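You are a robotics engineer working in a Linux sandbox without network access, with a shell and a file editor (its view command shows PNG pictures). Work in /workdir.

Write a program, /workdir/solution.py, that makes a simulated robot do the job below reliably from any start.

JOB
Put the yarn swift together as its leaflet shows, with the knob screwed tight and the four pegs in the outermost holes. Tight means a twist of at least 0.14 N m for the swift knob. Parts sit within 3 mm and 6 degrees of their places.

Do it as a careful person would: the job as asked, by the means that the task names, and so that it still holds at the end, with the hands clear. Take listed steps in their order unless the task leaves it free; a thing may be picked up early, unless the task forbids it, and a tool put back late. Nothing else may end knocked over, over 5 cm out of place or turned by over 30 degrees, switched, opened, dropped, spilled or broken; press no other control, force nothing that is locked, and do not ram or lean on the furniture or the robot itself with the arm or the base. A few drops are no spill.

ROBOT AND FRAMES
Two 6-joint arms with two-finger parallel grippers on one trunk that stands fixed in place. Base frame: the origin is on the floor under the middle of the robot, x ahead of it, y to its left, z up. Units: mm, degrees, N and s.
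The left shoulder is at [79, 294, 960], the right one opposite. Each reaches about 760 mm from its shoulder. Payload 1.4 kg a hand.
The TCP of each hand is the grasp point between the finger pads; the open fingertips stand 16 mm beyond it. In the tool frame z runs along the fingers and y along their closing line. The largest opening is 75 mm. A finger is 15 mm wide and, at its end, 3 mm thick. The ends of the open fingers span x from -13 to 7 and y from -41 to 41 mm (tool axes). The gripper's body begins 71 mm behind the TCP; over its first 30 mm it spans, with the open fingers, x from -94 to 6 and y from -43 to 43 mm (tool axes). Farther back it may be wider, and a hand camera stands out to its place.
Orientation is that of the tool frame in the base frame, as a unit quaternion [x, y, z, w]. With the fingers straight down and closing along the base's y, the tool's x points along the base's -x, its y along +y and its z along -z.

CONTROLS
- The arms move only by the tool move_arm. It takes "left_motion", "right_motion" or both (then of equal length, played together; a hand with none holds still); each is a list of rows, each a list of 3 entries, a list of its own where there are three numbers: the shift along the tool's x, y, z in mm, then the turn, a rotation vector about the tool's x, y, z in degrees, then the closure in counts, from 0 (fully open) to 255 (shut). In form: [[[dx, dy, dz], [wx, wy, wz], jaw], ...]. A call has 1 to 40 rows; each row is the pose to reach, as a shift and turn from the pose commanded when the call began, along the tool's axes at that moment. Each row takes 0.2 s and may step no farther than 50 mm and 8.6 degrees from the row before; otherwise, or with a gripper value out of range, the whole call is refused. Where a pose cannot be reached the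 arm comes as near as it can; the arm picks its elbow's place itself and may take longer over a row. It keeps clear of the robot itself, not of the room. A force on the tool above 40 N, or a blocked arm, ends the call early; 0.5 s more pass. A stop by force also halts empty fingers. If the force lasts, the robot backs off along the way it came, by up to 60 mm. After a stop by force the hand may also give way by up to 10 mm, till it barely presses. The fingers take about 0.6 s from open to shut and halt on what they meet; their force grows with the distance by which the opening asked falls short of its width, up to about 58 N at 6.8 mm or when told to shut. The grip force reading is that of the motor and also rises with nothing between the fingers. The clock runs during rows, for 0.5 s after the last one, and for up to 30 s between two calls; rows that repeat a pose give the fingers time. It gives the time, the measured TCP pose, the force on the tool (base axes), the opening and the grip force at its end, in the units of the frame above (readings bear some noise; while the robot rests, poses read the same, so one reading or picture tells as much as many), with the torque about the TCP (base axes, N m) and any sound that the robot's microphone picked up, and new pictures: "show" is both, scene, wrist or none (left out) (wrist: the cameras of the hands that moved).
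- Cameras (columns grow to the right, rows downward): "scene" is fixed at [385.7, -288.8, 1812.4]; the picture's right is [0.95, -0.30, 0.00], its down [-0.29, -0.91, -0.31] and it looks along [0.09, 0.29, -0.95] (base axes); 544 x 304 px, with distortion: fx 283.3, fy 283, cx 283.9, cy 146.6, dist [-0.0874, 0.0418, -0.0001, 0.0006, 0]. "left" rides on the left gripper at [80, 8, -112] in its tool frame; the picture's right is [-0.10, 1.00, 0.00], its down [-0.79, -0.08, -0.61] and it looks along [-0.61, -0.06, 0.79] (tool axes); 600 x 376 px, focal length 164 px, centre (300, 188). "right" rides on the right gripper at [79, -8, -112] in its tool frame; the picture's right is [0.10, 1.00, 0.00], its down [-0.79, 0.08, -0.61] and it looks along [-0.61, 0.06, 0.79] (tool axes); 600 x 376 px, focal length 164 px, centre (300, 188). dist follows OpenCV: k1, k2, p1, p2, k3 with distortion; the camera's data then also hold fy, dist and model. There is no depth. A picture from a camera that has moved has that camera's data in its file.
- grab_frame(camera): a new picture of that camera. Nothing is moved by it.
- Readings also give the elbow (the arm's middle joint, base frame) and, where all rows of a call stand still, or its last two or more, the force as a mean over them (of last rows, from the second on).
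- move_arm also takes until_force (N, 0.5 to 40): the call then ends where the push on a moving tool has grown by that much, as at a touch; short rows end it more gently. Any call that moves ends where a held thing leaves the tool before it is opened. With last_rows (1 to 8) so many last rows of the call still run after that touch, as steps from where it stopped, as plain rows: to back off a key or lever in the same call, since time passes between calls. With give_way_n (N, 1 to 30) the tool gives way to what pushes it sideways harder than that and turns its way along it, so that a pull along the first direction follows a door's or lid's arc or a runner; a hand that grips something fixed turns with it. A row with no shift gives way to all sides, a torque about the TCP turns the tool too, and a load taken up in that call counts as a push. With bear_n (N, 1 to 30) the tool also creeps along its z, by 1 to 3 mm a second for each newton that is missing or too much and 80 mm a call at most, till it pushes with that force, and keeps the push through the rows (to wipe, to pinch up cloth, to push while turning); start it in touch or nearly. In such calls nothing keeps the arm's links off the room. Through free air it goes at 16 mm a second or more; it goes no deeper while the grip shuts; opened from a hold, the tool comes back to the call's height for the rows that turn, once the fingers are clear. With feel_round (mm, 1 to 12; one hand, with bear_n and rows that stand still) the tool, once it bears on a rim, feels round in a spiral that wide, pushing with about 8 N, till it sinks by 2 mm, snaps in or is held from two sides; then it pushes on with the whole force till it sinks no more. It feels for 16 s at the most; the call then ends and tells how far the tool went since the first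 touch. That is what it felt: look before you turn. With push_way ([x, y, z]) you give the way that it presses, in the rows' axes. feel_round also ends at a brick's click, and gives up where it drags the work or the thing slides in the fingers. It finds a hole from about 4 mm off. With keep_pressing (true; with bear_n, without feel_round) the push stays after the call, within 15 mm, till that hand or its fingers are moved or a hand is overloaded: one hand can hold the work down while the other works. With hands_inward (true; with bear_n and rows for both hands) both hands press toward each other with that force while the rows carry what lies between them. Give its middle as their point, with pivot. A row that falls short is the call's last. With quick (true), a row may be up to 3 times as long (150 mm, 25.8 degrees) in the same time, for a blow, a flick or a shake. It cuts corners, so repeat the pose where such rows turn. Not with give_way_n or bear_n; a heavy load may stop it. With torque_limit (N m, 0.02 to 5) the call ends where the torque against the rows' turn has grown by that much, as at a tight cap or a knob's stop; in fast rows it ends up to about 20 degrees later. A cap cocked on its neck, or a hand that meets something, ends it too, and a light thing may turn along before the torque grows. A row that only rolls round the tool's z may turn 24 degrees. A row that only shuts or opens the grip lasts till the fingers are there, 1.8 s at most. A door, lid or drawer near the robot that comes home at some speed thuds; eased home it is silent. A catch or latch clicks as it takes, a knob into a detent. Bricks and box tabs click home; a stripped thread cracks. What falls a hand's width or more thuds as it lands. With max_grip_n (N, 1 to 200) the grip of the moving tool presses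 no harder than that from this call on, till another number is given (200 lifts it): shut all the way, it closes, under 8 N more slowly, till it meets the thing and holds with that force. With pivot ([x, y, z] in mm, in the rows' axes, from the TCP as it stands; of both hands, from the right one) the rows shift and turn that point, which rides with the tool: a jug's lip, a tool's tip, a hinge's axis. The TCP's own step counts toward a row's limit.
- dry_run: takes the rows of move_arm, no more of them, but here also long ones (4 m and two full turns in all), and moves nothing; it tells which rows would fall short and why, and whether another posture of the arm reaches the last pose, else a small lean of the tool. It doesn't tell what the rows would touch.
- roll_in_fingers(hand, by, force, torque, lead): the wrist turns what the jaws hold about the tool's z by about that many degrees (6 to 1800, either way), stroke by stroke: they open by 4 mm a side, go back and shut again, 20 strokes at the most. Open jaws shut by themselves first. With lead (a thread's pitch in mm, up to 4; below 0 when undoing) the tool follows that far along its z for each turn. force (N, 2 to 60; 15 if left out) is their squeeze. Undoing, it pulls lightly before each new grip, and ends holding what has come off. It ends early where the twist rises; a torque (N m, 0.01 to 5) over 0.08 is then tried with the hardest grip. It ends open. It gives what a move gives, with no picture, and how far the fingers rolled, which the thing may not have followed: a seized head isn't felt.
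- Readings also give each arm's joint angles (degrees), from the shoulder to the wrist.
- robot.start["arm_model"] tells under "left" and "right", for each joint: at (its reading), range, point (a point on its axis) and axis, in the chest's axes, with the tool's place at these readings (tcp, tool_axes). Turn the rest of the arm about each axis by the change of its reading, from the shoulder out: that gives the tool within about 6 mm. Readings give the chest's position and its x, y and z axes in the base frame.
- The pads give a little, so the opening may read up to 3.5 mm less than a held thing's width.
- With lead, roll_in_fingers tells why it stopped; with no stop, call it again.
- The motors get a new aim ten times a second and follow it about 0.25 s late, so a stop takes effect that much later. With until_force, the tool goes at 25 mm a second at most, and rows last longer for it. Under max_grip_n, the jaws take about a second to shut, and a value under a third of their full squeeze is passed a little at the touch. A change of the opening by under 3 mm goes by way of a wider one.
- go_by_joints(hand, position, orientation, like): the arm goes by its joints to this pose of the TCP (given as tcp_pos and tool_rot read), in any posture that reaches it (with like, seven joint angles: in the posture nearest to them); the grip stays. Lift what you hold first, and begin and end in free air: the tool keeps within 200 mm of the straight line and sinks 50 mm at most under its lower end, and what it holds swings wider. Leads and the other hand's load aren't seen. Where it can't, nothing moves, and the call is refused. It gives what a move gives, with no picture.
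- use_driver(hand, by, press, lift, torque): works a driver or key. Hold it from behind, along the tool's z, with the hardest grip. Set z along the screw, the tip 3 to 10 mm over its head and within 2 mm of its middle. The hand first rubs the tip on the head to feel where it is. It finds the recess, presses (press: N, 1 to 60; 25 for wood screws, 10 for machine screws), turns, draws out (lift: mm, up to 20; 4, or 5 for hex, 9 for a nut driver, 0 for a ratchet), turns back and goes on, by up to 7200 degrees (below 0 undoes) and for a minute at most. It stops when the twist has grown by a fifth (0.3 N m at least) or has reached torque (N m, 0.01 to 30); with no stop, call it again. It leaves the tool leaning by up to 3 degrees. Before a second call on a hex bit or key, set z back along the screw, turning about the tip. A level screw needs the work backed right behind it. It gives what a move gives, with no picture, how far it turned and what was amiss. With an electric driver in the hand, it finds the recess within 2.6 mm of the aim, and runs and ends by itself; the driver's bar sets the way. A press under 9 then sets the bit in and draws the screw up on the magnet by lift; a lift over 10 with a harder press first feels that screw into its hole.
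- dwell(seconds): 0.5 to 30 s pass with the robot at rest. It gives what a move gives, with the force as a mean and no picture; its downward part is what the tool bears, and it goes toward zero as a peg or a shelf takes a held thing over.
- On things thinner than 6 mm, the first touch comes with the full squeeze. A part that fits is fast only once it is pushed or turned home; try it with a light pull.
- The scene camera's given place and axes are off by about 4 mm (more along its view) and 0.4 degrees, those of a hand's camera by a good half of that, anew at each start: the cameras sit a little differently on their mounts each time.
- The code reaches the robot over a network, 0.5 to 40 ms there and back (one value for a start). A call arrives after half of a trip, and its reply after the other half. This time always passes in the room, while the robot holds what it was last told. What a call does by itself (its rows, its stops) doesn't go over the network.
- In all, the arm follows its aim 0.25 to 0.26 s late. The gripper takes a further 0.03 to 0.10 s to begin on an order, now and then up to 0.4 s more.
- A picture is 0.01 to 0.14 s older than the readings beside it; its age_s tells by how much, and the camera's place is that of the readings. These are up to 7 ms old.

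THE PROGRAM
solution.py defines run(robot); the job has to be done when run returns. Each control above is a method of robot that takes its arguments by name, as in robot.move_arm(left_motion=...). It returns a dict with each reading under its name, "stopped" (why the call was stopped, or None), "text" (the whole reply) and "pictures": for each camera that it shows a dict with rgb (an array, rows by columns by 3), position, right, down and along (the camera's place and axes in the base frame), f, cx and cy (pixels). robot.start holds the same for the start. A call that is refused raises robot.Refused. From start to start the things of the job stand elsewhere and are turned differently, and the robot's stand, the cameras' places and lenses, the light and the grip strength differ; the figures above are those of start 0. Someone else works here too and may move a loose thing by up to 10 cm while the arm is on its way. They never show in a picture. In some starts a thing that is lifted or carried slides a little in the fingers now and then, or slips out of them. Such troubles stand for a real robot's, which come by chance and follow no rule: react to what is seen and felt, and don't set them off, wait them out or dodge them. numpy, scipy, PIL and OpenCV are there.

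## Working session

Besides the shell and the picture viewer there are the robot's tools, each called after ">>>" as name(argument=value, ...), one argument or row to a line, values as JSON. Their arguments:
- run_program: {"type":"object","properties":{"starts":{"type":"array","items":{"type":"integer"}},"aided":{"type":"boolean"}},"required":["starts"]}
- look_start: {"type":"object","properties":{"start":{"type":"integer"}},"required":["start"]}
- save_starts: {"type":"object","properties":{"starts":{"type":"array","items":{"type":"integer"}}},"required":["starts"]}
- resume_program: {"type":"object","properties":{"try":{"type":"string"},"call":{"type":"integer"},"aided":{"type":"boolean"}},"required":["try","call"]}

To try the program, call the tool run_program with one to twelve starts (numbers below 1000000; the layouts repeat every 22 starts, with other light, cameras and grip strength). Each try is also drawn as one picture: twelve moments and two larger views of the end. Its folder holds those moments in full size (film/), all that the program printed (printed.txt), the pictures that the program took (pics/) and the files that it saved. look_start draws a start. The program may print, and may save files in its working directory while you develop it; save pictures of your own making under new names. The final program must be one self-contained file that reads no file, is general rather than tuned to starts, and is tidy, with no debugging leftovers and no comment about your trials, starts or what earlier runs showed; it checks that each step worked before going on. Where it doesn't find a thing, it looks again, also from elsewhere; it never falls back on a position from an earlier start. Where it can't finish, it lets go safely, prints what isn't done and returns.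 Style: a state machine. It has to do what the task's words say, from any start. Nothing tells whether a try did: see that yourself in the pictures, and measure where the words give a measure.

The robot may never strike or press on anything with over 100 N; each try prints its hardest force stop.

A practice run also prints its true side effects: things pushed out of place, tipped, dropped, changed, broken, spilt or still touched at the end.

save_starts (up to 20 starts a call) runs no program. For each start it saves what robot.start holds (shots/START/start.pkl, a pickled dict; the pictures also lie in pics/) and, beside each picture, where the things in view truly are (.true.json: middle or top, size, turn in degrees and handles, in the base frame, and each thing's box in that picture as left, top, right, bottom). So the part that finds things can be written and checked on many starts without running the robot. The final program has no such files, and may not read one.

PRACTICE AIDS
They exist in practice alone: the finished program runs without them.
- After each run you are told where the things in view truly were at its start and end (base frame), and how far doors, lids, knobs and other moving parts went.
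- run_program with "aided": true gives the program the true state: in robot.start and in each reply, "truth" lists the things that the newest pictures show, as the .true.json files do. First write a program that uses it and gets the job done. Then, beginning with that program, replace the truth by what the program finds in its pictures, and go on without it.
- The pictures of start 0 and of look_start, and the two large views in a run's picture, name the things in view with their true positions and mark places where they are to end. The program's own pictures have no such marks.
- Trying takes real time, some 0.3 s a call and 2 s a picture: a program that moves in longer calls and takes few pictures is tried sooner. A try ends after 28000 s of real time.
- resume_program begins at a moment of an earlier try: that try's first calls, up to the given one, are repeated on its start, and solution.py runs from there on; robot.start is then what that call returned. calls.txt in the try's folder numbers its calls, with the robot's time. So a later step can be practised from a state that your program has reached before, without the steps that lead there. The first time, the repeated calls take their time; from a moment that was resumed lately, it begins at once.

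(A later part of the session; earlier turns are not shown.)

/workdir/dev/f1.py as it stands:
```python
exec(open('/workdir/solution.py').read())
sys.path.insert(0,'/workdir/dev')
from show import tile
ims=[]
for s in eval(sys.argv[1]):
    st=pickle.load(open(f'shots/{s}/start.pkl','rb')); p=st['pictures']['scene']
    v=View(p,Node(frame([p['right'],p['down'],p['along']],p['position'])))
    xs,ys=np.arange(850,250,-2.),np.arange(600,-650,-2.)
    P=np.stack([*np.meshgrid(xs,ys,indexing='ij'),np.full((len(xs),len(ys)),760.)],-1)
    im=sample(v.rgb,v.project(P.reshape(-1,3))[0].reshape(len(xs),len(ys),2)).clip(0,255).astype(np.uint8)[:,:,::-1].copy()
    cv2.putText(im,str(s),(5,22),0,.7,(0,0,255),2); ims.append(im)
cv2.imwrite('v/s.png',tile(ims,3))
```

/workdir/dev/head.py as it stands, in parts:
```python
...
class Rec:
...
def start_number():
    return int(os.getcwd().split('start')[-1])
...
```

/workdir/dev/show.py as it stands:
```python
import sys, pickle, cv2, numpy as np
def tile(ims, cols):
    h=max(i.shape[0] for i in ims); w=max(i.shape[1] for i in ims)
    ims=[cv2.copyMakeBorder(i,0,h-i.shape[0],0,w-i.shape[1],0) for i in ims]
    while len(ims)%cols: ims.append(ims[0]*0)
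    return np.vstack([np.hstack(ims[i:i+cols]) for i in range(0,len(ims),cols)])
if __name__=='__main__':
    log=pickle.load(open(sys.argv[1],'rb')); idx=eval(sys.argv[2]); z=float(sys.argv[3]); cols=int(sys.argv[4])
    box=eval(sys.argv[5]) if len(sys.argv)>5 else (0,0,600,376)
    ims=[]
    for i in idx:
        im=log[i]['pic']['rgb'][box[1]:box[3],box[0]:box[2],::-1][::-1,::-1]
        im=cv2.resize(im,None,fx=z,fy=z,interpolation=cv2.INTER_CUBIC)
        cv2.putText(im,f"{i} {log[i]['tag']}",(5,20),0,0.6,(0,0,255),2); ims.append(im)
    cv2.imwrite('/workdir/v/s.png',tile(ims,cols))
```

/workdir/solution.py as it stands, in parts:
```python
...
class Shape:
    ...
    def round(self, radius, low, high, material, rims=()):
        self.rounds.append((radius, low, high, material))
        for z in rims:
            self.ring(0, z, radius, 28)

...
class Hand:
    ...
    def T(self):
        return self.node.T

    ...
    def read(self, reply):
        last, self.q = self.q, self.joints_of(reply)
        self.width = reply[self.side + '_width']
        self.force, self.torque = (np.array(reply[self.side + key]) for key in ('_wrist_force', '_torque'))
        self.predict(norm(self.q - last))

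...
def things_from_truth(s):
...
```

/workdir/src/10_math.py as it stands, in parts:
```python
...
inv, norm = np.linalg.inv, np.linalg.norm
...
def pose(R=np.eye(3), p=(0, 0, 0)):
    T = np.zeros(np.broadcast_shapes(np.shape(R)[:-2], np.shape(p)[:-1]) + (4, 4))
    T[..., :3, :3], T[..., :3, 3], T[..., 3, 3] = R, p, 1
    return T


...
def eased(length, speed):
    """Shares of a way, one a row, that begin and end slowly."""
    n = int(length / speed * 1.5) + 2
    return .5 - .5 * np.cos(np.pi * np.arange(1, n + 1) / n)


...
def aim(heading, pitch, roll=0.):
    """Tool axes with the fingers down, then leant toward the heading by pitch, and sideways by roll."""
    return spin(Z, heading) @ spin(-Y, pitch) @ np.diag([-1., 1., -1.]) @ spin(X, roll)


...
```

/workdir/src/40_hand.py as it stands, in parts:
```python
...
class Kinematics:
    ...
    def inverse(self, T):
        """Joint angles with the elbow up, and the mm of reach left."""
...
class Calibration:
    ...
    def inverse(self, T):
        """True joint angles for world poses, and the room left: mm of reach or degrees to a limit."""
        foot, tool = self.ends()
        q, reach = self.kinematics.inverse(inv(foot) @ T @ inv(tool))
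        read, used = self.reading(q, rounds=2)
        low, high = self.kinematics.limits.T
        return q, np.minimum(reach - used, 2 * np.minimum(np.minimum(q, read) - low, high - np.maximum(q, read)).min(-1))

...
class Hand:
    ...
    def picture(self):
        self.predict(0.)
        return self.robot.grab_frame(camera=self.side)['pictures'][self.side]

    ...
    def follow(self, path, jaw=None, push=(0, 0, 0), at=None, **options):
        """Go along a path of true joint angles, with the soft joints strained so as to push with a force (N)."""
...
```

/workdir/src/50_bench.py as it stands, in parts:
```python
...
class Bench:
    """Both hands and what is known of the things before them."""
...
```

View /workdir/v/s.png

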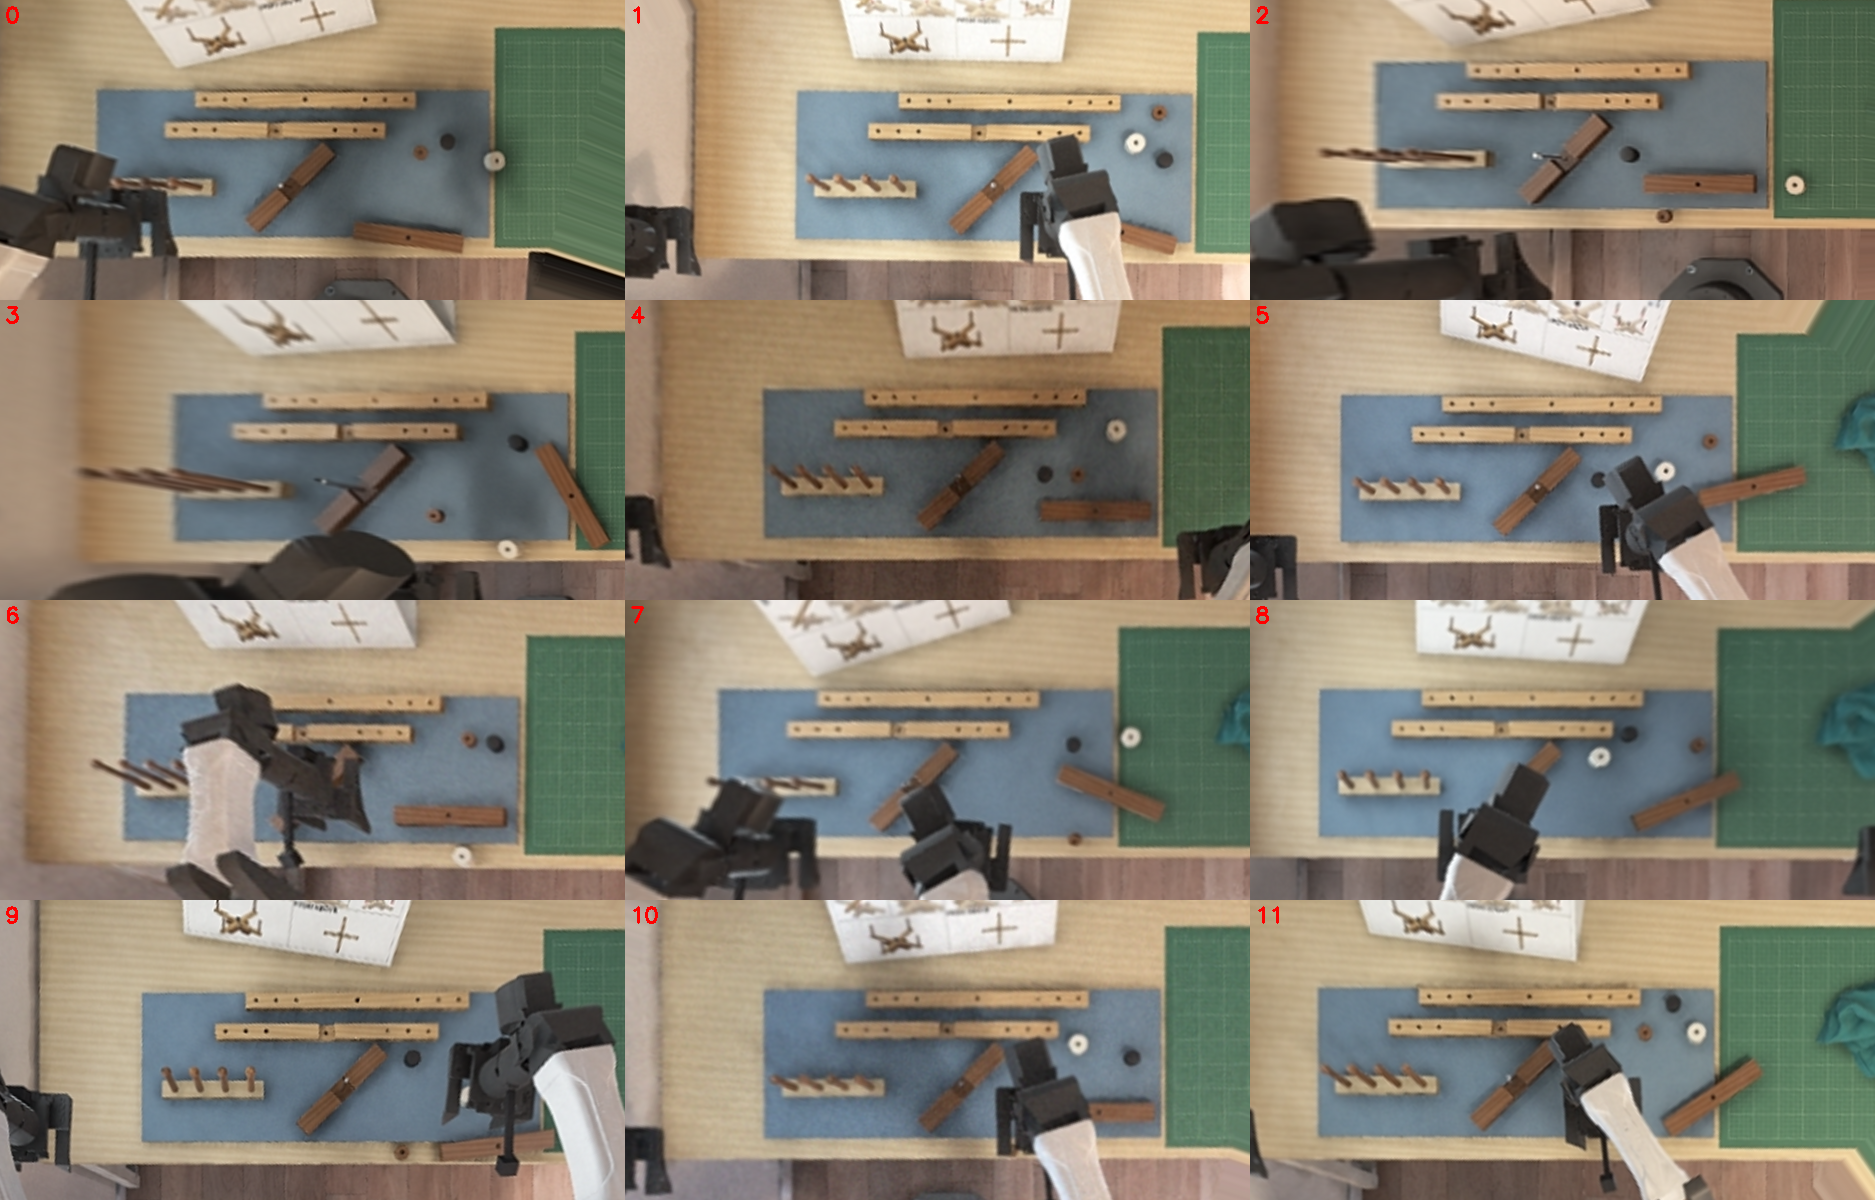

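```bash
cd /workdir; python3 - <<'E'
exec(open('/workdir/solution.py').read())
for s in range(40):
    st=pickle.load(open(f'shots/{s}/start.pkl','rb')); p=st['pictures']['scene']; th=things_from_truth(s)
    print(s, np.round(p['position']), np.round(p['along'],2), round(p['f']), 'board',th['board'].T[:2,3], 'L',np.round(st['left_tcp_pos']),'R',np.round(st['right_tcp_pos']), np.round(st['chest position']), st['left_width'])
print(p.keys()); print(st['arm_model']['left']['range'])
E
python3 dev/f1.py "range(12,24)"
```

```text
0 [ 386. -289. 1812.] [ 0.09  0.29 -0.95] 283 board [522.  23.] L [348. 186. 971.] R [ 268. -459.  993.] [  0.  -0. 960.] 74.9
1 [ 293. -127. 1859.] [ 0.19  0.08 -0.98] 371 board [ 522. -127.] L [299. 398. 966.] R [ 326. -224.  970.] [  0.   0. 960.] 74.9
2 [ 437. -729. 1610.] [ 0.03  0.62 -0.78] 256 board [572. -27.] L [275. 452. 998.] R [ 296. -158. 1014.] [  0.   0. 960.] 75.0
3 [ 292. -940. 1440.] [ 0.16  0.74 -0.65] 266 board [ 522. -127.] L [299. 398. 968.] R [ 208. -517.  969.] [  0.   0. 960.] 75.0
4 [ 174. -156. 1841.] [ 0.2   0.16 -0.97] 244 board [522. -77.] L [288. 424. 969.] R [ 232. -498.  969.] [ -0.  -0. 960.] 75.1
5 [ 286.   40. 1903.] [ 0.1  -0.05 -0.99] 314 board [522.  23.] L [275. 448. 975.] R [ 308. -127.  995.] [ -0.   0. 960.] 75.0
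6 [ -88. -997. 2129.] [ 0.32  0.57 -0.75] 392 board [522. -27.] L [277. 442. 970.] R [ 324. -222.  970.] [ -0.  -0. 960.] 75.1
7 [ 386. -289. 1808.] [ 0.07  0.21 -0.97] 224 board [522.  23.] L [ 305.  135. 1004.] R [ 306. -131.  970.] [ -0.   0. 960.] 74.9
8 [ 279.  223. 1808.] [ 0.13 -0.18 -0.97] 255 board [522.  73.] L [ 288.  169. 1024.] R [ 271. -451.  999.] [  0.  -0. 960.] 75.0
9 [ 159.   99. 1823.] [ 0.28 -0.11 -0.95] 354 board [522. -77.] L [286. 427. 994.] R [ 360. -247.  970.] [ -0.  -0. 960.] 75.0
10 [ 324. -123. 1836.] [ 0.04  0.12 -0.99] 266 board [522. -77.] L [282. 432. 967.] R [ 340. -200.  970.] [ -0.  -0. 960.] 75.0
11 [  85. -191. 2162.] [ 0.24  0.22 -0.95] 387 board [522.  73.] L [ 252.  477. 1018.] R [ 312. -117.  970.] [ -0.   0. 960.] 75.0
12 [ 298. -183. 1835.] [ 0.14  0.12 -0.98] 362 board [522. -77.] L [ 293.  417. 1010.] R [ 341. -199.  970.] [ -0.   0. 960.] 74.9
13 [ 202.  143. 1844.] [ 0.2  -0.19 -0.96] 326 board [522.  23.] L [271. 458. 969.] R [ 259. -472.  969.] [  0.   0. 960.] 75.0
14 [ 162.  122. 2220.] [ 0.19 -0.14 -0.97] 392 board [572. -27.] L [281. 437. 969.] R [ 242. -486.  968.] [  0.   0. 960.] 75.0
15 [ 207.  114. 1856.] [ 0.16 -0.17 -0.97] 231 board [572. -27.] L [272. 447. 968.] R [ 252. -479.  969.] [  0.  -0. 960.] 75.0
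16 [ 133.  100. 1836.] [ 0.28 -0.11 -0.95] 328 board [522.  23.] L [ 254.  472. 1017.] R [ 270. -451.  967.] [  0.   0. 960.] 75.0
17 [ 300.  107. 1843.] [ 0.16 -0.12 -0.98] 276 board [522. -77.] L [281. 433. 970.] R [ 342. -198.  970.] [  0.  -0. 960.] 74.9
18 [ 252. -106. 1863.] [ 0.09  0.12 -0.99] 239 board [522.  73.] L [252. 481. 969.] R [ 273. -448. 1005.] [  0.  -0. 960.] 74.9
19 [ 154. -259. 1830.] [ 0.25  0.16 -0.95] 310 board [522. -77.] L [295. 410. 968.] R [ 279. -183. 1015.] [ -0.   0. 960.] 75.0
20 [ 285. -389. 1815.] [ 0.14  0.27 -0.95] 244 board [522. -27.] L [282. 432. 968.] R [ 297. -154.  970.] [ -0.  -0. 960.] 75.0
21 [ 284. -696. 1486.] [ 0.16  0.71 -0.69] 272 board [522.  23.] L [266. 462. 969.] R [ 302. -141.  970.] [  0.   0. 960.] 75.1
22 [ 310.   87. 1820.] [ 0.13 -0.16 -0.98] 354 board [522.  23.] L [312. 117. 971.] R [ 268. -458.  970.] [  0.  -0. 960.] 74.9
23 [ 130.   20. 1832.] [ 0.34 -0.07 -0.94] 392 board [ 522. -127.] L [298. 398. 966.] R [ 210. -519. 1023.] [ -0.  -0. 960.] 75.0
24 [ 154. -187. 2207.] [ 0.17  0.15 -0.97] 392 board [572. -27.] L [ 274.  452. 1004.] R [ 252. -473. 1020.] [  0.  -0. 960.] 74.9
25 [ 300. -412. 1859.] [ 0.09  0.21 -0.97] 248 board [ 522. -127.] L [300. 398. 968.] R [ 285. -272.  970.] [ -0.   0. 960.] 74.9
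26 [ 313. -212. 1828.] [ 0.14  0.13 -0.98] 327 board [522. -77.] L [ 289.  424. 1012.] R [ 345. -195.  970.] [ -0.   0. 960.] 74.9
27 [ 242. -103. 1892.] [ 0.23  0.13 -0.96] 358 board [522.  23.] L [274. 448. 975.] R [ 337. -205.  970.] [ -0.   0. 960.] 75.0
28 [ 164. -159. 1848.] [ 0.23  0.17 -0.96] 288 board [522. -27.] L [277. 441. 969.] R [ 246. -484. 1028.] [ -0.  -0. 960.] 75.1
29 [ 198. -397. 2148.] [ 0.16  0.24 -0.96] 347 board [522.  23.] L [270. 453. 969.] R [ 252. -103. 1025.] [ -0.  -0. 960.] 75.0
30 [ 204.  137. 1852.] [ 0.17 -0.14 -0.98] 285 board [522.  73.] L [254. 478. 969.] R [ 273. -453.  968.] [ -0.   0. 960.] 75.1
31 [ 104.   44. 1811.] [ 0.32  0.03 -0.95] 309 board [522. -77.] L [ 287.  427. 1017.] R [ 334. -209.  970.] [  0.  -0. 960.] 74.9
32 [ 270. -150. 1826.] [ 0.09  0.16 -0.98] 290 board [522. -77.] L [284. 434. 967.] R [ 339. -202.  970.] [ -0.   0. 960.] 75.0
33 [ 335.  246. 1825.] [ 0.12 -0.16 -0.98] 249 board [522.  73.] L [ 308.  126. 1003.] R [ 272. -450.  996.] [  0.   0. 960.] 75.0
34 [ 240. -269. 1803.] [ 0.2   0.21 -0.96] 338 board [522. -77.] L [296. 416. 970.] R [ 342. -197.  970.] [ -0.   0. 960.] 75.0
35 [ 235. -308. 1822.] [ 0.17  0.25 -0.95] 256 board [522.  23.] L [270. 459. 969.] R [ 257. -468. 1019.] [ -0.   0. 960.] 75.0
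36 [ 322.  291. 1826.] [ 0.21 -0.24 -0.95] 274 board [572. -27.] L [282. 440. 969.] R [ 291. -166. 1022.] [ -0.   0. 960.] 75.1
37 [ 126.   66. 1834.] [ 0.29 -0.14 -0.95] 302 board [572. -27.] L [272. 448. 969.] R [ 250. -474. 1015.] [ -0.  -0. 960.] 75.0
38 [ 177.   39. 1853.] [ 0.27 -0.07 -0.96] 355 board [522.  23.] L [255. 476. 969.] R [ 273. -454. 1008.] [ -0.  -0. 960.] 75.0
39 [  14. -454. 1653.] [ 0.38  0.4  -0.83] 279 board [522. -77.] L [284. 436. 969.] R [ 238. -488.  968.] [  0.   0. 960.] 75.0
dict_keys(['position', 'right', 'down', 'along', 'f', 'cx', 'cy', 'fy', 'dist', 'model', 'age_s', 'rgb'])
[[-148.0, 173.0], [-88.0, 118.0], [0.0, 0.0], [2.0, 175.0], [-88.0, 88.0], [2.0, 178.0], [-118.0, 118.0]]
```

View /workdir/v/s.png

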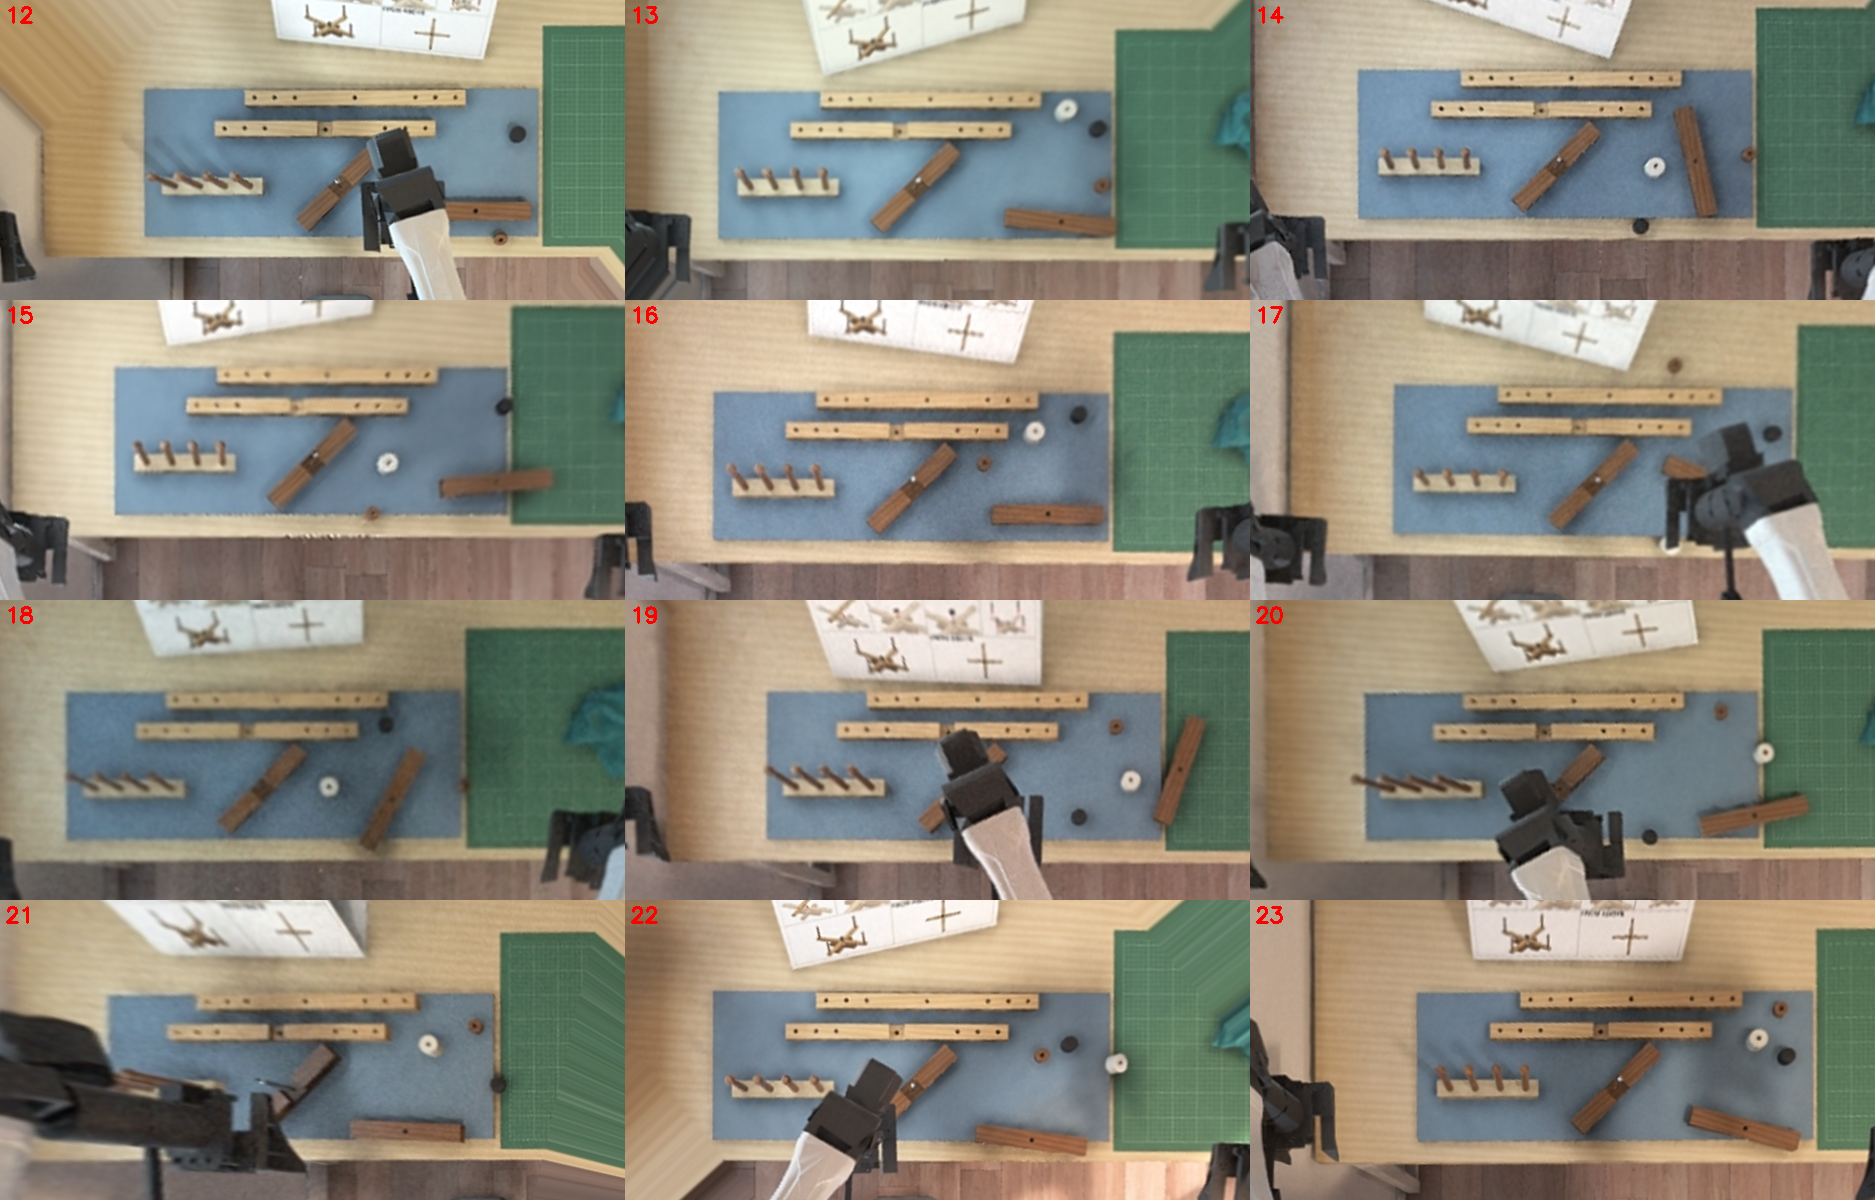

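```bash
cd /workdir; cat > dev/x16.py <<'E'
def swing(h, T):
    q = h.calibration.inverse(T)[0]
    h.follow(h.true_q + np.outer(eased(max(5 * abs(q - h.true_q).max(), norm(T[:3, 3] - h.T[:3, 3])), 36), q - h.true_q))
def run(robot):
    robot = Rec(robot)
    b = Bench(robot); L, R = b.hands; th = things_from_truth(start_number())
    cy = th['board'].T[1, 3]
    for h, sg in ((L, 1), (R, -1)):
        swing(h, pose(aim(sg * 30, 5), (240, sg * 510, 975)))
    robot.grab_frame(camera='scene')
    for h, sg in ((L, 1), (R, -1)):
        swing(h, pose(aim(-sg * 20, 0), (420, cy * .5 + sg * 300, 970))); h.picture()
        swing(h, pose(aim(-sg * 55, 20), (440, cy * .5 + sg * 200, 940))); h.picture()
        if h is L: swing(h, pose(aim(sg * 30, 5), (240, sg * 510, 975)))
E
dev/mk dev/head.py dev/x16.py
```

```text
(no output)
```

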